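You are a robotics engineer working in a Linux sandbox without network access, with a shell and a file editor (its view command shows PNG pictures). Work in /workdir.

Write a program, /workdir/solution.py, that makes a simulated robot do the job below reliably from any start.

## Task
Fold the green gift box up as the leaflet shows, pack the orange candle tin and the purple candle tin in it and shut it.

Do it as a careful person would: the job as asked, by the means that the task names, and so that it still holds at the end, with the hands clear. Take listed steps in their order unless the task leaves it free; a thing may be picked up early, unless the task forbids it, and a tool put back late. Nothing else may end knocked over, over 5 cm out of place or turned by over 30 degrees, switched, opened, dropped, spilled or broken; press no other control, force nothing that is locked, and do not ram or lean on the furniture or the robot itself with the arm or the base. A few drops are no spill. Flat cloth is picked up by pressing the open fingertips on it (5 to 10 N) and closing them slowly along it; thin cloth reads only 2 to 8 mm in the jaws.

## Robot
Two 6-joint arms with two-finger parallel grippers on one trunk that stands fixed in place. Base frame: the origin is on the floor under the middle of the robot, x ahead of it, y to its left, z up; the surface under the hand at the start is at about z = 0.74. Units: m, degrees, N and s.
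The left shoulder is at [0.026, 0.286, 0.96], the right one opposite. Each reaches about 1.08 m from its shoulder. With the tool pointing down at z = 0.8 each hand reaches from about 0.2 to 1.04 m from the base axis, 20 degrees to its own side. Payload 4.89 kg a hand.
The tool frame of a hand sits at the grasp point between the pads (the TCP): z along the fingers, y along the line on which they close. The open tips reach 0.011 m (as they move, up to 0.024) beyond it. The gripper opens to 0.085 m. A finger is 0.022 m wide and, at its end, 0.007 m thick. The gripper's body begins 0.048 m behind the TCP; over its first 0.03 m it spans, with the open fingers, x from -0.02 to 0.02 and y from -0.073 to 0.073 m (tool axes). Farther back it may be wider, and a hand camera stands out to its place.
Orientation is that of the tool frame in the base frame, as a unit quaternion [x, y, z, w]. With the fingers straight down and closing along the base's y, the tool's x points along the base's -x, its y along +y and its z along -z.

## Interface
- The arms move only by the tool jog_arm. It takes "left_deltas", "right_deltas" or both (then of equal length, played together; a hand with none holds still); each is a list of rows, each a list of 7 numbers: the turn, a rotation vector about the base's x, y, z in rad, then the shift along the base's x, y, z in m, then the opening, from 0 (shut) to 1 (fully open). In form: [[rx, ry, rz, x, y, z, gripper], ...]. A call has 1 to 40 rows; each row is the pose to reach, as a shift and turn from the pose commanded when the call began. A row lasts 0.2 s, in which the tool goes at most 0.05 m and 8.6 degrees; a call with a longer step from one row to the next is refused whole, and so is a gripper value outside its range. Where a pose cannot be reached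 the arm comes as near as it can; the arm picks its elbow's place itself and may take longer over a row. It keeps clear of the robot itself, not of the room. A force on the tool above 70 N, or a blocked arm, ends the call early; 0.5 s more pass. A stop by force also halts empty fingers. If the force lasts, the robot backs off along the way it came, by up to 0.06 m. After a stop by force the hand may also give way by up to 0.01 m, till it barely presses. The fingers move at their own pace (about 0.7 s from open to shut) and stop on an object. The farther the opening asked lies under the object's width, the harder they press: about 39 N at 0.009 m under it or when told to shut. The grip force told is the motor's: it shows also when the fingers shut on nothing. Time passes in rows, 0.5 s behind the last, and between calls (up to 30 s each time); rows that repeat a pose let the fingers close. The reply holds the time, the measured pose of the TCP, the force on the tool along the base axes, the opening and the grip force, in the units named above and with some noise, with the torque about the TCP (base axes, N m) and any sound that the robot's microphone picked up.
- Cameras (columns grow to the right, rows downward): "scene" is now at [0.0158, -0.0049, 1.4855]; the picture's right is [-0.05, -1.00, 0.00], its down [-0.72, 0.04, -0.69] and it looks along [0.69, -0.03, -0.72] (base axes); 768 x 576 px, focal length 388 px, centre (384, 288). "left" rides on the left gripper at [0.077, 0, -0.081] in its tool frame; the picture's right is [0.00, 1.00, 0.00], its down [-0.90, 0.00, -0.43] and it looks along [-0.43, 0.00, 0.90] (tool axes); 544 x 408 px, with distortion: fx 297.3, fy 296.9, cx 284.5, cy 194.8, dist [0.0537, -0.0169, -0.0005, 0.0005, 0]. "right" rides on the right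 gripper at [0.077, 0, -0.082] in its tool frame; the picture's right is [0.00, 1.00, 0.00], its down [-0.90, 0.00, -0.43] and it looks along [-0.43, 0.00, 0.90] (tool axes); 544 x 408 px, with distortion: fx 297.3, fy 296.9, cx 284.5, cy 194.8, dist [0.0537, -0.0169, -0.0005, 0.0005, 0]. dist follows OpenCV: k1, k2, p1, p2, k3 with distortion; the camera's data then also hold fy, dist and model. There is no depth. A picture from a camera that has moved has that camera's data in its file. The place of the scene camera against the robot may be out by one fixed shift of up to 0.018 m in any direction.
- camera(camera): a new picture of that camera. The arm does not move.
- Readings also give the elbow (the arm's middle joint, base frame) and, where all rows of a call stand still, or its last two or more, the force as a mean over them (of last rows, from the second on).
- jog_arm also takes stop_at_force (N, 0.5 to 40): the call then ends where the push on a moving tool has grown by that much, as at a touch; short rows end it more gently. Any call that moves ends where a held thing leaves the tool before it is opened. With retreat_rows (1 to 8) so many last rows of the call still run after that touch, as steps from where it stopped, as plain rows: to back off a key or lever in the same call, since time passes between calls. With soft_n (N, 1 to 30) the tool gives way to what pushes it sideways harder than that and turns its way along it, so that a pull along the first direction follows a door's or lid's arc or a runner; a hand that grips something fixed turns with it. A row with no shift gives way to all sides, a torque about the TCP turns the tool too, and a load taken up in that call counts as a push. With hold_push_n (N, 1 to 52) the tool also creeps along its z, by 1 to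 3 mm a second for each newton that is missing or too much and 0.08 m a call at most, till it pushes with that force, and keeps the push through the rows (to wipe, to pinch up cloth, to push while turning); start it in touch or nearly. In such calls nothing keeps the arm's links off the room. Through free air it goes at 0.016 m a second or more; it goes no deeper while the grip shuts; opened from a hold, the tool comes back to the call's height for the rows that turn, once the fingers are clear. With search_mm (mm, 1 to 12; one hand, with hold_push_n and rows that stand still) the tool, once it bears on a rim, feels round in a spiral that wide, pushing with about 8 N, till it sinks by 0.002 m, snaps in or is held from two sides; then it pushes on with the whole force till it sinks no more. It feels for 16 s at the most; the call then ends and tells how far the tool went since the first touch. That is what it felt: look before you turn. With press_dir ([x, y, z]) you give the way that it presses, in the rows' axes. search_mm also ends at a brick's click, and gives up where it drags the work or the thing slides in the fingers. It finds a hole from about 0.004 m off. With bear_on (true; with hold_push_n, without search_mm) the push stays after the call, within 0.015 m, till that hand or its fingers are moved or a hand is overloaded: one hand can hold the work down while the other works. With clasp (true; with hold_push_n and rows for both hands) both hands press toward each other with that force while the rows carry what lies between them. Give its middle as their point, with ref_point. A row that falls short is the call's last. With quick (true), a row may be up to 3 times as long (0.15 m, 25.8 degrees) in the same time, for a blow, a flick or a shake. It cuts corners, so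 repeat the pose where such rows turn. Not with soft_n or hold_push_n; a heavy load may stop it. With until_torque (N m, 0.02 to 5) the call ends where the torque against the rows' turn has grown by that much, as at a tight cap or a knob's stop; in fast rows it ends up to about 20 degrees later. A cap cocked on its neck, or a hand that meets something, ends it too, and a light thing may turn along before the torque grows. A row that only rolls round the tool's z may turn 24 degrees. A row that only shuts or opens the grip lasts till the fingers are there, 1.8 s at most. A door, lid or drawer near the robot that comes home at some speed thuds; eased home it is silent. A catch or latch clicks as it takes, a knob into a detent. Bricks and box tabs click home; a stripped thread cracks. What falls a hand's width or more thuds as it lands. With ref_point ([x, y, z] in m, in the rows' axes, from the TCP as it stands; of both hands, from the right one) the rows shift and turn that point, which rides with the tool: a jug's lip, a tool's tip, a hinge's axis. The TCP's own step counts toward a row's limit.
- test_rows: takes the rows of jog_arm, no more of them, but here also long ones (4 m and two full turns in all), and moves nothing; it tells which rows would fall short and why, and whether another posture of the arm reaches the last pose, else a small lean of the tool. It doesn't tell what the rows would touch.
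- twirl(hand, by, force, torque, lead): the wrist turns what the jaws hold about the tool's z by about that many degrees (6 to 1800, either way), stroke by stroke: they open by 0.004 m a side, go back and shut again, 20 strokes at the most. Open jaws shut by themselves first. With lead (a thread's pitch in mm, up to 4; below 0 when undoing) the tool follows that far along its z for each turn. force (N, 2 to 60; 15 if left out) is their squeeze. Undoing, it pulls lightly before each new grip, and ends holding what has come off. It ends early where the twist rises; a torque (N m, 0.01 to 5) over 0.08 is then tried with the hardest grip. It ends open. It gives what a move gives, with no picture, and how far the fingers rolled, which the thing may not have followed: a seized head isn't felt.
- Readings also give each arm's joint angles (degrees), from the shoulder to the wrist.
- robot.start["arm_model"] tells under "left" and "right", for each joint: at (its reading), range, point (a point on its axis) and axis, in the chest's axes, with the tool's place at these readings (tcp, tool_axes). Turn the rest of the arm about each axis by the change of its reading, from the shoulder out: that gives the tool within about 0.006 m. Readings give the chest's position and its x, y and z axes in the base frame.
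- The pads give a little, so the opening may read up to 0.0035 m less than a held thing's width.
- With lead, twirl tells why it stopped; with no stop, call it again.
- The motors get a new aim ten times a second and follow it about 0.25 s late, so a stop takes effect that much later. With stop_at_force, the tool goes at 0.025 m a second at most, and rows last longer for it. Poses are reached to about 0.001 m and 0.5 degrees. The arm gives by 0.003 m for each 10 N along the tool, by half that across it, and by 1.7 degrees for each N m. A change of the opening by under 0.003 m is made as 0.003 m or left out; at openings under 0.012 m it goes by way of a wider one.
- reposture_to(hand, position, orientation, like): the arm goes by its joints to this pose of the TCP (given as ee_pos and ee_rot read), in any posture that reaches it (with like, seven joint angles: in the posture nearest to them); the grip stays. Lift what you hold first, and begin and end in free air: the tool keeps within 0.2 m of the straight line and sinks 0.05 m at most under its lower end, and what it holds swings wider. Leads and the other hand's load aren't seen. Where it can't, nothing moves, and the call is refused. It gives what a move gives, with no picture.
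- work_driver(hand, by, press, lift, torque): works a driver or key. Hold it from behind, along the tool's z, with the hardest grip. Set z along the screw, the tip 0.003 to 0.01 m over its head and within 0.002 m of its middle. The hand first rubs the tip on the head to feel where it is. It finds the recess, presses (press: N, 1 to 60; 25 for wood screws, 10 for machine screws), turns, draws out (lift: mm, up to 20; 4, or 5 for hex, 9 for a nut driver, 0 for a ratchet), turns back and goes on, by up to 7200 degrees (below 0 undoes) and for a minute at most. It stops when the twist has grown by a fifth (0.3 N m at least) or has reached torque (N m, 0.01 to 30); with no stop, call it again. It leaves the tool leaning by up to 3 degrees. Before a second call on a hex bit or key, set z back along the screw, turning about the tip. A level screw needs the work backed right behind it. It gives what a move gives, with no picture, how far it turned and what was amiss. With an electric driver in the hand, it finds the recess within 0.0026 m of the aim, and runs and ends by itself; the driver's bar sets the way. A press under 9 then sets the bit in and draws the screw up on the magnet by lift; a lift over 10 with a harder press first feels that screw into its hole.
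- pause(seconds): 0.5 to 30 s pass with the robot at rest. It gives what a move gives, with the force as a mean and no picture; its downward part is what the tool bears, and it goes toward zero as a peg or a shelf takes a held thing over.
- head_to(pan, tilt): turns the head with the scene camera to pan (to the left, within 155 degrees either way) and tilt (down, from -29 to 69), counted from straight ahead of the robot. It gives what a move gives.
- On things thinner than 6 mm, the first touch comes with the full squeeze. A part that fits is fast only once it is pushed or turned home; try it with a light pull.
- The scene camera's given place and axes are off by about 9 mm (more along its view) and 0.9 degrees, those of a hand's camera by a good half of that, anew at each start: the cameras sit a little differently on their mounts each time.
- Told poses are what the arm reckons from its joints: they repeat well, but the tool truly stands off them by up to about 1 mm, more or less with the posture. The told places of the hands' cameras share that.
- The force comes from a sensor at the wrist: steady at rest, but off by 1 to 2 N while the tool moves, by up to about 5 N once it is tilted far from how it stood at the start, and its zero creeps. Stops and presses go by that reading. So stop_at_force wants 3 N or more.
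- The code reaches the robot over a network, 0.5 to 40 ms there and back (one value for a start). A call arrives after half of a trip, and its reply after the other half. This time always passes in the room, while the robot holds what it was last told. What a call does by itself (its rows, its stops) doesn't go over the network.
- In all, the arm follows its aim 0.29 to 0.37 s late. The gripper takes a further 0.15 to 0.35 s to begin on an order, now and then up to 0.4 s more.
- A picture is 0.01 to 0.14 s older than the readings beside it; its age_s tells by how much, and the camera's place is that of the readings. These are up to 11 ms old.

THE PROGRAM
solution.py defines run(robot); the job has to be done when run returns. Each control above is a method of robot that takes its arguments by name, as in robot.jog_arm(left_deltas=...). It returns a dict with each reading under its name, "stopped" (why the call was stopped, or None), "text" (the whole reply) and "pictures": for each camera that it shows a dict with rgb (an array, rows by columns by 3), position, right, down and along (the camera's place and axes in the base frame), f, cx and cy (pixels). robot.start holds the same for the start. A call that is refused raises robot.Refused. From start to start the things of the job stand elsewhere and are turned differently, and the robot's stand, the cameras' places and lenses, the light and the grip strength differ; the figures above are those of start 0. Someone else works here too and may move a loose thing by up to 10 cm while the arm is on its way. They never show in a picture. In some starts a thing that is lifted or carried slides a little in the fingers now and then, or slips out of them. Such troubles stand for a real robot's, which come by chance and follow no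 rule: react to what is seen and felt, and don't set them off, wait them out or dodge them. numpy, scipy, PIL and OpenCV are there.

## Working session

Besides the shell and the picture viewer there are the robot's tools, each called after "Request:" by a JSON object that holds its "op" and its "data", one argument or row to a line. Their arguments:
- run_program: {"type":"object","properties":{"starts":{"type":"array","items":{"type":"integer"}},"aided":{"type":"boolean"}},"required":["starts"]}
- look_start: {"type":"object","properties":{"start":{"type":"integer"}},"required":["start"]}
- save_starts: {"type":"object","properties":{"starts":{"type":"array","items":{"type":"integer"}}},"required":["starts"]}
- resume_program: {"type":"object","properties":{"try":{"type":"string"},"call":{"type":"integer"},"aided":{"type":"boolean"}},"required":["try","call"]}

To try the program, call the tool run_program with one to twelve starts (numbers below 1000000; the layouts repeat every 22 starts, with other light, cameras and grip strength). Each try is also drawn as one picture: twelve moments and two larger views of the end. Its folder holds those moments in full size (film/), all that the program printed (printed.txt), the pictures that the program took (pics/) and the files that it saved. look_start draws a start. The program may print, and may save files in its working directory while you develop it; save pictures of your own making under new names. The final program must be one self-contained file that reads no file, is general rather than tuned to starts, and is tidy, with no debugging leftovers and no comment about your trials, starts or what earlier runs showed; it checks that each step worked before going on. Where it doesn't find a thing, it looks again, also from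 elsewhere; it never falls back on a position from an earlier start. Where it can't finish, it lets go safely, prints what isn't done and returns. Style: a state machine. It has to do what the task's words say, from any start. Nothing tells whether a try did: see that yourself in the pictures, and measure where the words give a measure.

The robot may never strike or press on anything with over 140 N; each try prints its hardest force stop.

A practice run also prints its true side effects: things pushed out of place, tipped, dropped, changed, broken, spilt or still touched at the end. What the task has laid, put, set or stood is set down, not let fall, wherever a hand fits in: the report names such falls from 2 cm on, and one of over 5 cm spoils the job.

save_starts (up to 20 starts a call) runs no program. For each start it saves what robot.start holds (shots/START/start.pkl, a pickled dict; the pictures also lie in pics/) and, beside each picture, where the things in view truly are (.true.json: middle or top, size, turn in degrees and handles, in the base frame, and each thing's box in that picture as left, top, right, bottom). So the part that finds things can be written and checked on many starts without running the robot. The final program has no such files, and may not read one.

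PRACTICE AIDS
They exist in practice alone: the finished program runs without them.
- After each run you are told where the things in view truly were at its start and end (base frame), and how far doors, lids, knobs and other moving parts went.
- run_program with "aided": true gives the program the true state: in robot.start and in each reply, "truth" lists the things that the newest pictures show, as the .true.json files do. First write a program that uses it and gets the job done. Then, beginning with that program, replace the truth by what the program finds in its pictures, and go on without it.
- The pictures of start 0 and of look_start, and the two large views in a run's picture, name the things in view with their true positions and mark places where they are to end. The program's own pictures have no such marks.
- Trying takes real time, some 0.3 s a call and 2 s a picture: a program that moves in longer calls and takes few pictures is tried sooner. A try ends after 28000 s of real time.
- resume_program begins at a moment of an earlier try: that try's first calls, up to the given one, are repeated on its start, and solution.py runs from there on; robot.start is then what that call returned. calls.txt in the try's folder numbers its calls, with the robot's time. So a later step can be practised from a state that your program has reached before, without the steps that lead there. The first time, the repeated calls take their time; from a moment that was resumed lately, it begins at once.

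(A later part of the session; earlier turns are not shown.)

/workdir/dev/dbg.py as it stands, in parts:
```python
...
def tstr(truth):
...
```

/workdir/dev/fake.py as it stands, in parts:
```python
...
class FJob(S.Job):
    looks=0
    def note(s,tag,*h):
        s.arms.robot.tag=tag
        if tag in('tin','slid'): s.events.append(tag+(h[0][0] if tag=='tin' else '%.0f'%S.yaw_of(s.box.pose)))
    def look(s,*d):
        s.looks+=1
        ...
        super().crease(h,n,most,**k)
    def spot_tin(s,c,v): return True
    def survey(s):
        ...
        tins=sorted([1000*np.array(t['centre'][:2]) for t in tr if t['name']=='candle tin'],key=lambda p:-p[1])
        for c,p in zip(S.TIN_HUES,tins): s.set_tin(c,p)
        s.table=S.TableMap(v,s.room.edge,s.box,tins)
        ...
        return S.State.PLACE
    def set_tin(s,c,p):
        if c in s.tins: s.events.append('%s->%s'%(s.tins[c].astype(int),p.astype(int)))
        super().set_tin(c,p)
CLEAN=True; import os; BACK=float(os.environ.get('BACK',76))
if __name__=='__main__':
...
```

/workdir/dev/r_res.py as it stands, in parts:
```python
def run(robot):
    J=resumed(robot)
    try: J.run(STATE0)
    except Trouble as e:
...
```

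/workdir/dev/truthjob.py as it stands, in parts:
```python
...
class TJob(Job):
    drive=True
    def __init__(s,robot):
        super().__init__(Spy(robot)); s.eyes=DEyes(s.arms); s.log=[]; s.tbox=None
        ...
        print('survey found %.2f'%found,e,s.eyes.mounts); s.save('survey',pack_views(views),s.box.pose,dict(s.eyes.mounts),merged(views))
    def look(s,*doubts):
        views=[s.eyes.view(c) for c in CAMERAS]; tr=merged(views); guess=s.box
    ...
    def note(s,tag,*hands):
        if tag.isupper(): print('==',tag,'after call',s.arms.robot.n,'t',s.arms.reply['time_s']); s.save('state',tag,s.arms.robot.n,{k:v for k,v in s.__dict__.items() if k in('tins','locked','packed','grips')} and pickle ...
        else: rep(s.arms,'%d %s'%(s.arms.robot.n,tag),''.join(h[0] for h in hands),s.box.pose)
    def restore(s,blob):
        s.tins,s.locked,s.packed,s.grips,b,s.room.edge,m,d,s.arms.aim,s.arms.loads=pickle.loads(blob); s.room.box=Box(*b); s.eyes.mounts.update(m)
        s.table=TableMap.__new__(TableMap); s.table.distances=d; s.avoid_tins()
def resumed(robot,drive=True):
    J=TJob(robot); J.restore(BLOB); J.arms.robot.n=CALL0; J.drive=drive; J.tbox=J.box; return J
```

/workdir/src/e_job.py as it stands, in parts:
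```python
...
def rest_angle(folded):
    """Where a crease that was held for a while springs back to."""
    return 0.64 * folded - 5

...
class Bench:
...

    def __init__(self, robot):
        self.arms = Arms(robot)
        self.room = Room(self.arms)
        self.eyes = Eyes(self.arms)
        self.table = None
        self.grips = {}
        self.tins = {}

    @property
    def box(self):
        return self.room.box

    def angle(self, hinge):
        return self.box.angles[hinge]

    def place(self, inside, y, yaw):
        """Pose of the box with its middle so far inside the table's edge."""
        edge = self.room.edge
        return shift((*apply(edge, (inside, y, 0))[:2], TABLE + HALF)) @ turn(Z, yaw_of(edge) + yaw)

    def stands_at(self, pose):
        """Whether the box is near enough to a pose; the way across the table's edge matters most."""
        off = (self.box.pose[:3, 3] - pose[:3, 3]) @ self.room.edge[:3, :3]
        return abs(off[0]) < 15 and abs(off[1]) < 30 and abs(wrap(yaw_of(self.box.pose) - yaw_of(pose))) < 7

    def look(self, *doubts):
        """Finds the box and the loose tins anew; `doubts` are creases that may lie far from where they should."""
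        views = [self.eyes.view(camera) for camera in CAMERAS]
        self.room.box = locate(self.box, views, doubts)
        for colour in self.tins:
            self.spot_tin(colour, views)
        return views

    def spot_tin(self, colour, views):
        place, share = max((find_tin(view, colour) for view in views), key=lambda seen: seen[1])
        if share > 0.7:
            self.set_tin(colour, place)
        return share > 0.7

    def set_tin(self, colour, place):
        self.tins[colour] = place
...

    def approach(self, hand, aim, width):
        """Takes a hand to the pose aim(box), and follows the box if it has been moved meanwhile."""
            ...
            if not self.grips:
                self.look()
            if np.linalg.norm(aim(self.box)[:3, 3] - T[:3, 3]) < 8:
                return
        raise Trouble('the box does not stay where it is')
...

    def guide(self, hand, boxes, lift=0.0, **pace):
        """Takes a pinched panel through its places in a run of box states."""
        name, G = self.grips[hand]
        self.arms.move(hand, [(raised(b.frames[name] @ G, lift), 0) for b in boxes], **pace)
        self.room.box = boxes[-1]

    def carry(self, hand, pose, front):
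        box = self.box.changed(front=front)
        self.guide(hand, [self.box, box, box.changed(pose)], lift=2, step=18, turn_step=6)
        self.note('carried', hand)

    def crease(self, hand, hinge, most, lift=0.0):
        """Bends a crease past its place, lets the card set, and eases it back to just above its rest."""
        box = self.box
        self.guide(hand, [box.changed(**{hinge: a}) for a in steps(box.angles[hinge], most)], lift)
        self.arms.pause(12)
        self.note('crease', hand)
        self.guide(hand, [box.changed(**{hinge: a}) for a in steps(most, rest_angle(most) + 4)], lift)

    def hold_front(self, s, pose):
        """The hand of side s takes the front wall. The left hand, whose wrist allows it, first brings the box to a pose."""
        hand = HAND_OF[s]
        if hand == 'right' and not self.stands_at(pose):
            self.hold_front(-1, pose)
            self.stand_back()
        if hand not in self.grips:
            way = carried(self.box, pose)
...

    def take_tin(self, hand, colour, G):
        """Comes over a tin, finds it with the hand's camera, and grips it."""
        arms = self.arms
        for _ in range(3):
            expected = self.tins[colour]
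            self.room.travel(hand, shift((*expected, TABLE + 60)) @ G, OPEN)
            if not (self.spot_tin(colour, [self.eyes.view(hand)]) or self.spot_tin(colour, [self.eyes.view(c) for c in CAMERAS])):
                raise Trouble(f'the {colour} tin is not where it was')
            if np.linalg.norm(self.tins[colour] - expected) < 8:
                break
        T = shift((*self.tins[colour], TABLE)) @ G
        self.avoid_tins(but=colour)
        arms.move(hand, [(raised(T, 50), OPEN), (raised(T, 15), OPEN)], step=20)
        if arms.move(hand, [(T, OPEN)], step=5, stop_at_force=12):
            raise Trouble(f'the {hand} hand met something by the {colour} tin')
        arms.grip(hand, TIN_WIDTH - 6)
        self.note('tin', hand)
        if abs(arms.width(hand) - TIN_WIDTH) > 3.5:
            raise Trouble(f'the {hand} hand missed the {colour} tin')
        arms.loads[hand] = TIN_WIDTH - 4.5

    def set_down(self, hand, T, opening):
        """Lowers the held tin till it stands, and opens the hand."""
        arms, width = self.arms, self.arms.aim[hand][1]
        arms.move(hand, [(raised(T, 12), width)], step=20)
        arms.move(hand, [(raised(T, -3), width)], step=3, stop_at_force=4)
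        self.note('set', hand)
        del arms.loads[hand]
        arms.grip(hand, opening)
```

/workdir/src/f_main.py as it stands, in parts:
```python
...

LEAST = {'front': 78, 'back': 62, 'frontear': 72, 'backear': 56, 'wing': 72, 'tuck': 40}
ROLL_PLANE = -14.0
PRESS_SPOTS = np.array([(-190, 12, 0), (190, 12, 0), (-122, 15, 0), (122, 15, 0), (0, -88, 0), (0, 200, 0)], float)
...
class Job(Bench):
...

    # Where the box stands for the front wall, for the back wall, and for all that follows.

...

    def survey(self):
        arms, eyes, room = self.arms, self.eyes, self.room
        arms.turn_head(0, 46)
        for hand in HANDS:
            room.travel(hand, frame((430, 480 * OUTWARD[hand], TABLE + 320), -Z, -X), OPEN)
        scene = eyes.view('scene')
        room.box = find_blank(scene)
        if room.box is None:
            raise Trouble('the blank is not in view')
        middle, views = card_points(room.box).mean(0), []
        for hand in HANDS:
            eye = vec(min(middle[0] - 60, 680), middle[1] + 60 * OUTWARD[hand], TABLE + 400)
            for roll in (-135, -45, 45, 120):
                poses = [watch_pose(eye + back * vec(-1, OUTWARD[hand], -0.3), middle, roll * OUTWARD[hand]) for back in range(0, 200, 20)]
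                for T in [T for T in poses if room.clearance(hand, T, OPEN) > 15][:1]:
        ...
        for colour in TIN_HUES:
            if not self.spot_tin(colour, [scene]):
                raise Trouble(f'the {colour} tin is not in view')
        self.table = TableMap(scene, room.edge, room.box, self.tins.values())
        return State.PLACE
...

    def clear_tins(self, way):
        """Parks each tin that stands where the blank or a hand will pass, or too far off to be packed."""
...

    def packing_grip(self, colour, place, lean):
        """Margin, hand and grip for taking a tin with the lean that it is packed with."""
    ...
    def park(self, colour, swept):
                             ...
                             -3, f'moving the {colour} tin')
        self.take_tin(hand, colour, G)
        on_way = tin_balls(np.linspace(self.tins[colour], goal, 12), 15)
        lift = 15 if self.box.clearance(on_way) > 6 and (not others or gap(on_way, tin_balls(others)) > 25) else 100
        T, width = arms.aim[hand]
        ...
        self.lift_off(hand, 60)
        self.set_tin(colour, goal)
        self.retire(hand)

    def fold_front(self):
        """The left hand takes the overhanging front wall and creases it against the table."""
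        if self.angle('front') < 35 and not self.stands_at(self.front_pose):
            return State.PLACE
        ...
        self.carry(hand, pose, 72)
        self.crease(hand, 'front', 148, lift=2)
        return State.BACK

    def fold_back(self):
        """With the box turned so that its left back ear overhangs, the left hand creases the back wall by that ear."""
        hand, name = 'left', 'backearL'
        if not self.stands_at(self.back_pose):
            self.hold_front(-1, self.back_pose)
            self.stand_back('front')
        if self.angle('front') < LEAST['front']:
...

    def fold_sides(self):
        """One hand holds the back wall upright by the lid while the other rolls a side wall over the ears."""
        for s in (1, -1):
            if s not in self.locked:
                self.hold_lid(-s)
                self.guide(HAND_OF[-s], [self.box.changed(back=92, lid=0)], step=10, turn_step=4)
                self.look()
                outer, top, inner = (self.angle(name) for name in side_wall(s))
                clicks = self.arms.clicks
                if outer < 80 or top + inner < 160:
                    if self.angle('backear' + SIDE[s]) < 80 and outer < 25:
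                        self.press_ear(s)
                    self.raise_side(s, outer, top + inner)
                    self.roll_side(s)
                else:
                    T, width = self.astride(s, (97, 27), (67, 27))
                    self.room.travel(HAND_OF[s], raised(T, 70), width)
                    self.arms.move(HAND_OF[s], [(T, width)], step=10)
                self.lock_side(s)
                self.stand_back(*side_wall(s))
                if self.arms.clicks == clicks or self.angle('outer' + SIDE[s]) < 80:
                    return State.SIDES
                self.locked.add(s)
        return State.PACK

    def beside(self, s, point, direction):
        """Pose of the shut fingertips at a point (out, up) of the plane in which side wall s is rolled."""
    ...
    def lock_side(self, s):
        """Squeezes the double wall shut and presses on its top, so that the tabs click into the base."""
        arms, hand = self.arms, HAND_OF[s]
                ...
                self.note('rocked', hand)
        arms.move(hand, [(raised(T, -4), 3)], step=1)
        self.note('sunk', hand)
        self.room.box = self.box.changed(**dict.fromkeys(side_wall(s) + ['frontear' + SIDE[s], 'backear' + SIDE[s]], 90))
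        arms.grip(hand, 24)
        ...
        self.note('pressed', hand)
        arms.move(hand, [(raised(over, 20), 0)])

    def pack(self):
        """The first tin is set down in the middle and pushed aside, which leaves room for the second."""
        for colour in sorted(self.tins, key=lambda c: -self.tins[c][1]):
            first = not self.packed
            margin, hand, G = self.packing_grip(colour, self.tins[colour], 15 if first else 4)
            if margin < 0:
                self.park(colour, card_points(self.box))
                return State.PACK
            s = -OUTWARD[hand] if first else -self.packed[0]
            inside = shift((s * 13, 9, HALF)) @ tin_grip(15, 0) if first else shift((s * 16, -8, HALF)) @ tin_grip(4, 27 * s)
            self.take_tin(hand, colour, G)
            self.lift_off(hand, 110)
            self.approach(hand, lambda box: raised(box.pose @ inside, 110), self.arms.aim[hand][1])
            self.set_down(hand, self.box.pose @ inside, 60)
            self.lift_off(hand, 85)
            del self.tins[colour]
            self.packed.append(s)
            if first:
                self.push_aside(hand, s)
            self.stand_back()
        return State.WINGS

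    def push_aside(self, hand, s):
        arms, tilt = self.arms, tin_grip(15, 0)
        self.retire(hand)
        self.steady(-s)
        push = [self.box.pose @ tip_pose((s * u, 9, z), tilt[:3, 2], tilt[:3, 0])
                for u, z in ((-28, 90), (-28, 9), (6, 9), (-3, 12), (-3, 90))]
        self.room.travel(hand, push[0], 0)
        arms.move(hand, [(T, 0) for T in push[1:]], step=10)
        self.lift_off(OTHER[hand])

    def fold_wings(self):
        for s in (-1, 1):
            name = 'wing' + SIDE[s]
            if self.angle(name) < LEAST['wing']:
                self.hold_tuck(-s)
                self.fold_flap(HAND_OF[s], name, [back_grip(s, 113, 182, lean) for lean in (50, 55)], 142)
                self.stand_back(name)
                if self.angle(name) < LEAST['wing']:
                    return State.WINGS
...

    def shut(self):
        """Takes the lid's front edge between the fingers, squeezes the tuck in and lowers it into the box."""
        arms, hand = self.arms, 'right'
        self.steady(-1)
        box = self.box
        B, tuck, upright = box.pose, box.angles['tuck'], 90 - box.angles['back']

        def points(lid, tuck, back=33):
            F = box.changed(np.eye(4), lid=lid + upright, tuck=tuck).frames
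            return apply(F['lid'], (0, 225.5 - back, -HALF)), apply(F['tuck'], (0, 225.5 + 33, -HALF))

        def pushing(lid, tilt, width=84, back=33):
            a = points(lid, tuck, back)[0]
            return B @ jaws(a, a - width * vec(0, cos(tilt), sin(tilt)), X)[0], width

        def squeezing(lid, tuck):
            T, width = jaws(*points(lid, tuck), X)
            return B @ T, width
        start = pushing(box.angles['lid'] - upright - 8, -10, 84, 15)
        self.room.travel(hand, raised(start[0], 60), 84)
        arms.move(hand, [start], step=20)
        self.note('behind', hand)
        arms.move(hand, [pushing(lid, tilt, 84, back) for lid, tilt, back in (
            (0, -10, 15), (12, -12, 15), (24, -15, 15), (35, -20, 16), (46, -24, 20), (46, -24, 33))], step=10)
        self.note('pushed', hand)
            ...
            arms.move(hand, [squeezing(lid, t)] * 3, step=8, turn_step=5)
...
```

```bash
cd /workdir; python3 - <<'E'
p='/workdir/src/e_job.py'; s=open(p).read()
def rep(a,b,cnt=1):
    global s
    assert s.count(a)>=1,a
    s=s.replace(a,b)
def between(a,b,new):
    global s
    i=s.index(a); j=s.index(b,i) if b else len(s)
    s=s[:i]+new+s[j:]
rep('''    return 0.64 * folded - 5''','''    return 0.64 * folded - 7''')
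rep('''        self.grips = {}
        self.tins = {}
''','''        self.grips = {}
        self.tins = {}
        self.taken_from = {}
''')
between("    def stands_at(","    def approach(",'''    def stands_at(self, pose, slack=1):
        """Whether the box is near enough to a pose; the way across the table's edge matters most."""
        off = (self.box.pose[:3, 3] - pose[:3, 3]) @ self.room.edge[:3, :3]
        return (np.abs([off[0], off[1], wrap(yaw_of(self.box.pose) - yaw_of(pose))]) < slack * vec(15, 30, 7)).all()

    def look(self, thorough=False):
        """Finds the box and the tins anew."""
        views = [self.eyes.view(camera) for camera in CAMERAS]
        self.room.box = locate(self.box, views, thorough)
        for colour in () if self.taken_from else TIN_HUES:
            self.spot_tin(colour, views)

    def spot_tin(self, colour, views):
        place, share = max((find_tin(view, colour) for view in views), key=lambda seen: seen[1])
        if share > 0.7:
            self.tins[colour] = place
            self.avoid_tins()
        return share > 0.7

    def seek_tin(self, colour):
        """Looks down on one part of the table after the other, beginning at the box."""
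        spots = [self.box.pose[:3, 3]] + [apply(self.room.edge, (220, y, 0)) for y in (250, -250, 0, 480, -480)]
        for spot in spots:
            hand = 'left' if spot[1] > 0 else 'right'
            self.room.travel(hand, watch_pose((spot[0] - 100, spot[1], TABLE + 420), spot, 90 * OUTWARD[hand]), OPEN)
            views = [self.eyes.view(camera) for camera in (hand, 'scene')]
            self.retire(hand)
            if self.spot_tin(colour, views):
                return
        raise Trouble(f'the {colour} tin is nowhere to be seen')

    def in_box(self, colour):
        """A tin's place (u, v) on the base of the box, or None if it stands elsewhere."""
        u, v, _ = apply(inv(self.box.pose), (*self.tins[colour], TABLE))
        return (u, v) if abs(u) < 66 and abs(v) < 42 else None

    def avoid_tins(self, but=None):
        self.room.things = tin_balls([place for c, place in self.tins.items() if c != but and not self.in_box(c)])

    def retire(self, hand):
        if hand in self.grips:
            self.unpinch(hand)
        self.room.travel(hand, self.room.rest_pose(hand), OPEN)

    def stand_back(self):
        for hand in sorted(HANDS, key=lambda h: h in self.grips):
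            self.retire(hand)
        self.look(thorough=True)

    def let_go(self):
        """Frees the hands wherever they are: a tin is put back, and card is let go."""
        arms = self.arms
        arms.loads.clear()
        for hand in sorted(HANDS, key=lambda h: h in self.grips):
            arms.sync(hand)
            T, width = arms.aim[hand]
            if hand in self.taken_from and abs(arms.width(hand) - TIN_WIDTH) < 3.5:
                home = self.taken_from[hand]
                arms.move(hand, [(raised(P, max(0, home[2, 3] + 110 - P[2, 3])), width) for P in (T, home)], step=20)
                self.set_down(hand, home, OPEN)
                self.lift_off(hand, 60)
            elif hand in self.grips:
                self.unpinch(hand)
            elif self.room.clearance(hand, T, width, self.box) < 15:
                if arms.width(hand) > width + 2:
                    arms.grip(hand, min(OPEN, arms.width(hand) + 14))
                arms.move(hand, [(backed(T, 60), arms.aim[hand][1])], step=15)
            self.taken_from.pop(hand, None)

''')
between("    def guide(","    def carry(",'''    def guide(self, hand, boxes, lift=0.0, **pace):
        """Takes a pinched panel through its places in a run of box states, and keeps the one that it got to."""
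        name, G = self.grips[hand]
        poses = [raised(b.frames[name] @ G, lift) for b in boxes]
        try:
            self.arms.move(hand, [(T, 0) for T in poses], **pace)
        finally:
            self.room.box = boxes[int(np.argmin([np.linalg.norm(T - self.arms.aim[hand][0]) for T in poses]))]

''')
rep('''        self.guide(hand, [self.box, box, box.changed(pose)], lift=2, step=18, turn_step=6)''',
    '''        self.guide(hand, [self.box] + carried(box, pose), lift=2, step=18, turn_step=6)''')
between("    def crease(","    def hold_front(",'''    def crease(self, hand, hinge, most, lift=0.0):
        """Bends a crease past its place, lets the card set, and eases it back to just above its rest."""
        box = self.box
        try:
            self.guide(hand, [box.changed(**{hinge: a}) for a in steps(box.angles[hinge], most)], lift)
            self.arms.pause(12)
            self.note('crease', hand)
        finally:
            rest = box.changed(**{hinge: rest_angle(self.angle(hinge))})
            self.room.box = rest
        self.guide(hand, [box.changed(**{hinge: a}) for a in steps(most, rest_angle(most) + 6)], lift)
        self.room.box = rest

''')
between("    def take_tin(",None,'''    def take_tin(self, hand, colour, G):
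        """Comes over a tin, finds it with the hand's camera, and grips it."""
        arms, expected = self.arms, self.tins[colour]
        self.room.travel(hand, shift((*expected, TABLE + 60)) @ G, OPEN)
        del self.tins[colour]
        if not self.spot_tin(colour, [self.eyes.view(hand)]) or np.linalg.norm(self.tins[colour] - expected) > 10:
            raise Trouble(f'the {colour} tin is not where it was')
        T = shift((*self.tins.pop(colour), TABLE)) @ G
        self.avoid_tins()
        arms.move(hand, [(raised(T, 50), OPEN), (raised(T, 15), OPEN)], step=20)
        if arms.move(hand, [(T, OPEN)], step=5, stop_at_force=12):
            raise Trouble(f'the {hand} hand met something by the {colour} tin')
        arms.grip(hand, TIN_WIDTH - 6)
        self.note('tin', hand)
        if abs(arms.width(hand) - TIN_WIDTH) > 3.5:
            raise Trouble(f'the {hand} hand missed the {colour} tin')
        arms.loads[hand] = TIN_WIDTH - 4.5
        self.taken_from[hand] = T

    def set_down(self, hand, T, opening):
        """Lowers the held tin till it stands, and opens the hand."""
        arms, width = self.arms, self.arms.aim[hand][1]
        arms.move(hand, [(raised(T, 14), width)], step=20)
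        arms.move(hand, [(raised(T, -3), width)], step=3, stop_at_force=4)
        self.note('set', hand)
        arms.loads.pop(hand, None)
        del self.taken_from[hand]
        arms.grip(hand, opening)
''')
open(p,'w').write(s)

p='/workdir/src/f_main.py'; s=open(p).read()
rep("""ROLL_PLANE = -14.0""","""TRIES = 7
ROLL_PLANE = -14.0""")
rep("'wing': 72, 'tuck': 40}","'wing': 72, 'tuck': 40, 'lid': 84}")
between("    def __init__(self, robot):\n        super()","    # Where the box stands",'''    def __init__(self, robot):
        super().__init__(robot)
        self.failures = (Trouble, robot.Refused)
        self.presses = Counter()
        self.locked = set()

    def run(self, state=State.SURVEY):
        handlers = {State.SURVEY: self.survey, State.PLACE: self.place_blank, State.FRONT: self.fold_front,
                    State.BACK: self.fold_back, State.EARS: self.fold_ears, State.SIDES: self.fold_sides,
                    State.PACK: self.pack, State.WINGS: self.fold_wings, State.TUCK: self.fold_tuck,
                    State.SHUT: self.shut}
        tries, upset = Counter(), False
        while state is not State.DONE and tries[state] < TRIES + 3 * (state is State.PACK):
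            tries[state] += 1
            try:
                if upset:
                    self.recover(state)
                upset = False
                self.note(state.name)
                state = handlers[state]()
            except self.failures as trouble:
                print(f'While {state.value}: {trouble}.')
                self.note_trouble(trouble)
                upset = True
        if state is State.DONE:
            print('The box is folded, packed and shut.')
        else:
            self.give_up(state)

    def recover(self, state):
        """Lets go, looks at everything, and puts the tins and the box back where the state can work on them."""
        self.let_go()
        if state is not State.SURVEY:
            self.stand_back()
        if state in (State.FRONT, State.BACK, State.EARS, State.SIDES):
            self.clear_tins([])
        if state in (State.SIDES, State.PACK, State.WINGS, State.TUCK, State.SHUT) and not self.stands_at(self.work_pose, 2):
            self.hold_front(-1, self.work_pose)
            self.stand_back()

    def give_up(self, state):
        try:
            self.let_go()
            for hand in HANDS if self.box else ():
                self.retire(hand)
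        except self.failures as trouble:
            print(f'While letting go: {trouble}.')
        states = list(State)
        print('Not done: ' + ', '.join(s.value for s in states[states.index(state):-1]) + '.')

''')
between("    def survey(self):","        middle, views = card_points",'''    def survey(self):
        """Finds the blank, sets the cameras right by its known outline, and maps the table."""
        arms, eyes, room = self.arms, self.eyes, self.room
        for hand in HANDS:
            room.travel(hand, frame((430, 480 * OUTWARD[hand], TABLE + 320), -Z, -X), OPEN)
        for pan in (0, 30, -30):
            arms.turn_head(pan, 46)
            scene = eyes.view('scene')
            room.box = find_blank(scene)
            if room.box:
                break
        else:
            raise Trouble('the blank is not in view')
''')
rep('''            if not self.spot_tin(colour, [scene]):
                raise Trouble(f'the {colour} tin is not in view')
''','''            if not self.spot_tin(colour, [scene] + views):
                self.seek_tin(colour)
''')
rep('''        self.look()
        if self.stands_at(way[0]):
''','''        self.look()
        if self.stands_at(way[0]) and not self.tins_in_way(self.swept(way)):
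''')
between("    def clear_tins(","    def packing_grip(",'''    def swept(self, way):
        """Points that the blank passes on its way, or the card and the hands in later steps."""
        flat = Box(self.front_pose)
        boxes = [flat.changed(B) for B in way] + carried(flat, self.back_pose) + carried(flat.changed(self.back_pose), self.work_pose)
        return np.vstack([card_points(b)[::2] for b in boxes] + [apply(self.work_pose, [(u, 0, 0) for u in range(-320, 321, 20)])])

    def tins_in_way(self, swept):
        return [c for c, place in self.tins.items() if cdist([place], swept[:, :2]).min() < TIN_RADIUS + 25]

    def clear_tins(self, way):
        """Parks each tin that stands where the blank or a hand will pass, or too far off to be packed."""
        swept = self.swept(way)
        for colour in TIN_HUES:
            if colour not in self.tins:
                self.seek_tin(colour)
        for colour in sorted(self.tins, key=lambda c: abs(self.tins[c][1])):
            if colour in self.tins_in_way(swept) or self.packing_grip(colour, self.tins[colour], 4)[0] < 5:
                self.park(colour, swept)

''')
rep('''        self.take_tin(hand, colour, G)
        on_way = tin_balls(np.linspace(self.tins[colour], goal, 12), 15)
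''','''        self.take_tin(hand, colour, G)
        on_way = tin_balls(np.linspace(start, goal, 12), 15)
''')
rep('''        self.set_tin(colour, goal)
        self.retire(hand)
''','''        self.spot_tin(colour, [self.eyes.view(hand)])
        self.retire(hand)
''')
rep('''        if self.angle('front') < 35 and not''','''        if self.angle('front') > LEAST['front']:
            return State.BACK
        if self.angle('front') < 35 and not''')
rep('''        self.crease(hand, 'front', 148, lift=2)
''','''        self.crease(hand, 'front', 148, lift=2)
        self.room.box = self.box.changed(frontearL=-9, frontearR=-9)
''')
rep('''        hand, name = 'left', 'backearL'
''','''        hand, name = 'left', 'backearL'
        if self.angle('back') > LEAST['back']:
            return State.EARS
''')
import re
s=re.sub(r"self\.stand_back\([^\n]+\)\n","self.stand_back()\n",s)
rep('''        self.stand_back()
        return State.EARS if self.angle('back') > LEAST['back'] else State.BACK''','''        self.stand_back()
        return State.BACK''')
between("    def fold_sides(","    def beside(",'''    def fold_sides(self):
        """One hand holds the back wall upright by the lid while the other rolls a side wall over the ears."""
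        for s in (1, -1):
            if s not in self.locked:
                self.hold_lid(-s)
                self.guide(HAND_OF[-s], [self.box.changed(back=92, lid=0)], step=10, turn_step=4)
                self.look()
                outer, top, inner = (self.angle(name) for name in side_wall(s))
                clicks = self.arms.clicks
                if outer < 80 or top + inner < 160:
                    if outer < 25:
                        self.press_ear(s)
                    self.raise_side(s, outer, top + inner)
                    self.roll_side(s)
                else:
                    T, width = self.astride(s, (97, 27), (67, 27))
                    self.room.travel(HAND_OF[s], raised(T, 70), width)
                    self.arms.move(HAND_OF[s], [(T, width)], step=10)
                self.presses[s] += self.lock_side(s)
                self.stand_back()
                if self.angle('outer' + SIDE[s]) < 80 or self.arms.clicks == clicks and self.presses[s] < 3:
                    return State.SIDES
                self.locked.add(s)
        return State.PACK

''')
rep('''        """Squeezes the double wall shut and presses on its top, so that the tabs click into the base."""''',
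'''        """Squeezes the double wall shut, rocking the tabs free where they drag, and presses them home from its top.

        Returns whether the wall could be squeezed shut.
        """''')
rep('''        arms.move(hand, [(raised(T, -4), 3)], step=1)
        self.note('sunk', hand)
''','''        squeezed = arms.width(hand) < 12
''')
rep('''        arms.move(hand, [(raised(over, 20), 0)])
''','''        arms.move(hand, [(raised(over, 20), 0)])
        return squeezed
''')
between("    def pack(self):","    def fold_wings(",'''    def pack(self):
        """The first tin is set down in the middle and pushed aside, which leaves room for the second."""
        for colour in TIN_HUES:
            if colour not in self.tins:
                self.seek_tin(colour)
        packed = [self.in_box(colour) for colour in self.tins if self.in_box(colour)]
        if len(packed) == len(TIN_HUES):
            return State.WINGS
        colour = max((c for c in self.tins if not self.in_box(c)), key=lambda c: self.tins[c][1])
        margin, hand, G = self.packing_grip(colour, self.tins[colour], 4 if packed else 15)
        if margin < 0:
            self.park(colour, card_points(self.box))
        elif packed and abs(packed[0][0]) < 35:
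            self.push_aside(*packed[0])
        else:
            s = -np.sign(packed[0][0]) if packed else -OUTWARD[hand]
            inside = shift((s * 16, -8, HALF)) @ tin_grip(4, 27 * s) if packed else shift((s * 13, 9, HALF)) @ tin_grip(15, 0)
            self.take_tin(hand, colour, G)
            self.lift_off(hand, 110)
            self.approach(hand, lambda box: raised(box.pose @ inside, 110), self.arms.aim[hand][1])
            self.set_down(hand, self.box.pose @ inside, 60)
            self.lift_off(hand, 85)
            self.spot_tin(colour, [self.eyes.view(hand)])
        self.stand_back()
        return State.PACK

    def push_aside(self, u, v):
        """Shut fingers push the tin at (u, v) toward the nearer side wall, while the other hand steadies the box."""
        s = 1 if u > 0 else -1
        hand, tilt = HAND_OF[s], tin_grip(15, 0)
        self.steady(-s)
        behind, v = max(abs(u) - 41, -37), np.clip(v, -12, 12)
        push = [self.box.pose @ tip_pose((s * out, v, z), tilt[:3, 2], tilt[:3, 0])
                for out, z in ((behind, 90), (behind, 30), (behind, 9), (7, 9), (-3, 12), (-3, 90))]
        self.room.travel(hand, push[0], 0)
        self.arms.move(hand, [(push[1], 0)], step=15)
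        if self.arms.move(hand, [(push[2], 0)], step=5, stop_at_force=10):
            raise Trouble('there is no room behind the tin')
        self.arms.move(hand, [(T, 0) for T in push[3:]], step=10)
        self.lift_off(OTHER[hand])

''')
rep("for lean in (50, 55)], 142)","for lean in (50, 55)], 150)")
between("    def shut(self):",None,'''    def shut(self):
        """Takes the lid's front edge between the fingers, squeezes the tuck in and lowers it into the box."""
        arms, hand = self.arms, 'right'
        upright = 90 - self.angle('back')
        if self.angle('lid') - upright > LEAST['lid']:
            return State.DONE
        self.steady(-1)
        box = self.box
        B, ajar, tuck = box.pose, box.angles['lid'] - upright, box.angles['tuck']

        def points(lid, tuck, back=33):
            F = box.changed(np.eye(4), lid=lid + upright, tuck=tuck).frames
            return apply(F['lid'], (0, 225.5 - back, -HALF)), apply(F['tuck'], (0, 225.5 + 33, -HALF))

        def pushing(lid, tilt, width, back=33):
            a = points(lid, tuck, back)[0]
            return B @ jaws(a, a - width * vec(0, cos(tilt), sin(tilt)), X)[0], width

        def squeezing(lid, tuck):
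            T, width = jaws(*points(lid, tuck), X)
            return B @ T, width
        if ajar < 66:
            way = [pushing(lid, tilt, 84, back) for lid, tilt, back in (
                (-8, -10, 15), (0, -10, 15), (12, -12, 15), (24, -15, 15), (35, -20, 16), (46, -24, 20)) if lid > min(ajar, 55) - 16]
            way += [pushing(46, -24, 84)]
            way += 3 * [squeezing(46, tuck)]
            way += [squeezing(*fold) for fold in ((46, 70), (46, 85), (46, 97), (47, 108), (50, 118), (56, 120), (64, 116))
                    for _ in range(5) if fold[1] > tuck]
            way += [pushing(66, 20, 50)] * 4 + [pushing(68, 5, 55)] * 2
        else:
            way = [pushing(ajar - 8, -10, 55)]
        self.room.travel(hand, raised(way[0][0], 60), way[0][1])
        arms.move(hand, way[:1], step=20)
        self.room.box = box.changed(lid=90 + upright, tuck=90, wingL=90, wingR=90)
        arms.move(hand, way[1:] + [pushing(78, -10, 55), pushing(86, -18, 55)], step=6, turn_step=4)
        self.note('down', hand)
        arms.move(hand, [pushing(99, -18, 55)], step=3, stop_at_force=8)
        self.note('home', hand)
        arms.pause(15)
        arms.move(hand, [(raised(arms.aim[hand][0], 30), 55)], step=3)
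        self.lift_off('left')
        self.stand_back()
        return State.SHUT
''')
open(p,'w').write(s)

p='/workdir/dev/truthjob.py'; s=open(p).read()
between("    def look(s,*doubts):","    def note(s,tag",'''    def look(s,thorough=False):
        views=[s.eyes.view(c) for c in CAMERAS]; tr=merged(views); guess=s.box
        if tr: s.tbox=true_box(tr,guess)
        s.save('look',pack_views(views),(guess.pose,guess.angles),thorough,tr,list(s.grips))
        if s.drive: s.room.box=s.tbox; print(s.arms.robot.n,'look |',tstr(tr))
        else:
            s.room.box=b=locate(guess,views,thorough)
            if tr: print(s.arms.robot.n,'look err',b.pose[:2,3]-s.tbox.pose[:2,3],'%.1f'%wrap(yaw_of(b.pose)-yaw_of(s.tbox.pose)),*['%s%+.0f'%(h,b.angles[h]-s.tbox.angles[h]) for h in s.tbox.seen if abs(b.angles[h]-s.tbox.angles[h])>3.5],'|',tstr(tr))
            else: print(s.arms.robot.n,'look',b.pose[:2,3],'%.1f'%yaw_of(b.pose),*['%s%.0f'%(h,a) for h,a in b.angles.items() if abs(a)>2.5])
        old=dict(s.tins)
        for c in () if s.taken_from else TIN_HUES:
            s.spot_tin(c,views)
            if c in s.tins and (c not in old or np.linalg.norm(old[c]-s.tins[c])>6): print('   tin',c,s.tins[c],np.array(s.in_box(c) or []))
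    def spot_tin(s,c,views):
        r=super().spot_tin(c,views); tt=[1000*np.array(t['centre'][:2]) for t in merged(views) if t['name']=='candle tin']
        if len(views)!=3: print('   tin',c,views[0].camera,r,s.tins.get(c),min((s.tins[c]-t for t in tt),key=np.linalg.norm) if r and tt else '',np.array(r and s.in_box(c) or []))
        return r
    def note_trouble(s,e):
        import traceback; m=' '.join(['TROUBLE',str(s.arms.robot.n),str(e)[:120],'/'.join(x.name for x in traceback.extract_tb(e.__traceback__)[1:])]); print(m); say(m)
        if s.box: rep(s.arms,'   at','lr',s.box.pose)
''')
rep("for k,v in s.__dict__.items() if k in('tins','locked','packed','grips')} and pickle.dumps((s.tins,s.locked,s.packed,","for k,v in s.__dict__.items() if k in('tins','locked','grips')} and pickle.dumps((s.tins,s.locked,s.presses,")
rep("s.tins,s.locked,s.packed,s.grips,b,","s.tins,s.locked,_,s.grips,b,")
rep("    drive=True\n","    drive=False\n")
rep("def resumed(robot,drive=True):","def resumed(robot,drive=False):")
open(p,'w').write(s)
open('/workdir/dev/r_truth.py','w').write('''def run(robot):
    to_file(); J=TJob(robot); J.run(); finish(J)
''')
open('/workdir/dev/r_res.py','w').write('''def run(robot):
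    to_file(); J=resumed(robot); J.run(STATE0); finish(J)
''')
open('/workdir/dev/dbg.py','a').write('''import builtins
say=builtins.print
def to_file():
    f=open('dev.txt','w')
    globals()['print']=lambda *a,**k: say(*a,file=f,flush=True)
def finish(J):
    say(open('dev.txt').read().splitlines()[-1]); say('END',J.box and ' '.join('%s%.0f'%(h,J.box.angles[h]) for h in ('lid','tuck','outerL','outerR')),'clicks',J.arms.clicks)
''')
p='/workdir/dev/fake.py'; s=open(p).read()
between("    def look(s,*d):","    def crease(",'''    def look(s,thorough=False):
        s.looks+=1
        if thorough and 78<s.box.angles['back']<81 and not s.box.angles['backearR']: s.room.box=s.box.changed(back=BACK)
    def note_trouble(s,e): raise e
    def set_down(s,h,T,o):
        super().set_down(h,T,o); c=[c for c in S.TIN_HUES if c not in s.tins][0]; s.next={c:(T@S.shift((0,0,S.reach(55))))[:2,3]}; s.events.append('%s->%s'%(c[0],s.next[c].astype(int)))
    def take_tin(s,h,c,G): s.next={c:s.tins[c]}; super().take_tin(h,c,G)
    def push_aside(s,u,v):
        super().push_aside(u,v); c=[c for c in s.tins if s.in_box(c)][0]; s.tins[c]=S.apply(s.box.pose,(41*np.sign(u),v,0))[:2]
''')
rep("    def spot_tin(s,c,v): return True","    def spot_tin(s,c,v): s.tins[c]=s.next[c]; s.avoid_tins(); return True")
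rep("for c,p in zip(S.TIN_HUES,tins): s.set_tin(c,p)","s.tins=dict(zip(S.TIN_HUES,tins)); s.avoid_tins()")
between("    def set_tin(s,c,p):","CLEAN=True","")
open(p,'w').write(s)
E
./mk.sh dev/r_truth.py; python3 dev/fake.py 0 5 2
```

```text
The box is folded, packed and shut.
0 ok 223 1788 35 5.1 (-1, 'left', 'fold_back/unpinch/move', [53, 45, 95, 154, 136, -103], -1) edge 576 0.2 tinr p->[ 767 -329] slid-100 135 118 140 tinl o->[673  13] tinr p->[657 -15] 144 98
The box is folded, packed and shut.
5 ok 222 1776 35 4.2 (12, 'right', 'fold_sides/raise_side/move', [-3, 46, 101, 141, 30, -7], 291) edge 626 -0.1 tinr p->[ 949 -405] slid-100 135 118 140 tinl o->[709  12] tinr p->[692 -16] 144 104
The box is folded, packed and shut.
2 ok 239 2026 39 7.9 (-1, 'left', 'fold_back/unpinch/move', [53, 45, 95, 155, 135, -103], -1) edge 577 -0.1 tinr p->[ 781 -315] slid-1 slid-51 slid-100 135 118 140 tinl o->[674  12] tinr p->[656 -16] 144 98
```

```bash
cd /workdir; python3 - <<'E'
p='/workdir/src/f_main.py'; s=open(p).read()
s=s.replace("""        self.room.box = box.changed(lid=90 + upright, tuck=90, wingL=90, wingR=90)
        arms.move(hand, way[1:]""","""        self.room.box = box.changed(lid=max(ajar, 40))
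        arms.move(hand, way[1:]""")
s=s.replace("""        self.note('home', hand)
        arms.pause(15)
""","""        self.note('home', hand)
        self.room.box = box.changed(lid=90 + upright, tuck=90, wingL=90, wingR=90)
        arms.pause(15)
""")
open(p,'w').write(s)
E
./mk.sh dev/r_truth.py; python3 dev/fake.py 1 3 4 9 13 16 | grep -v "^The"
```

```text
1 ok 223 1796 35 5.3 (-1, 'left', 'fold_back/unpinch/move', [53, 45, 95, 154, 136, -103], -1) edge 577 0.1 tinr p->[ 737 -344] slid-100 135 118 140 tinl o->[673  13] tinr p->[657 -15] 144 98
3 ok 223 1798 35 4.9 (-1, 'left', 'fold_back/unpinch/move', [53, 45, 95, 154, 136, -103], -1) edge 577 0.1 tinr p->[ 901 -224] slid-100 135 118 140 tinl o->[673  13] tinr p->[657 -15] 144 98
4 ok 213 1731 35 3.7 (-1, 'left', 'fold_back/unpinch/move', [53, 45, 95, 154, 135, -103], -1) edge 577 0.0 slid-100 135 118 140 tinl o->[673  13] tinr p->[657 -15] 144 98
9 ok 223 1799 35 3.2 (12, 'right', 'fold_sides/raise_side/move', [-3, 46, 101, 141, 30, -7], 291) edge 627 -0.2 tinr p->[ 950 -226] slid-100 135 118 140 tinl o->[710  12] tinr p->[693 -16] 144 104
13 ok 232 1796 35 3.5 (12, 'right', 'fold_sides/raise_side/move', [-3, 46, 101, 141, 30, -7], 291) edge 625 -0.0 tinl o->[785 299] tinr p->[ 950 -315] slid-100 135 118 140 tinl o->[709  12] tinr p->[692 -16] 144 104
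16 ok 228 1958 39 5.4 (-2, 'left', 'fold_back/unpinch/move', [53, 45, 96, 154, 136, -103], -2) edge 575 -0.0 slid9 slid-67 slid-100 135 118 140 tinl o->[674  12] tinr p->[656 -16] 144 98
```

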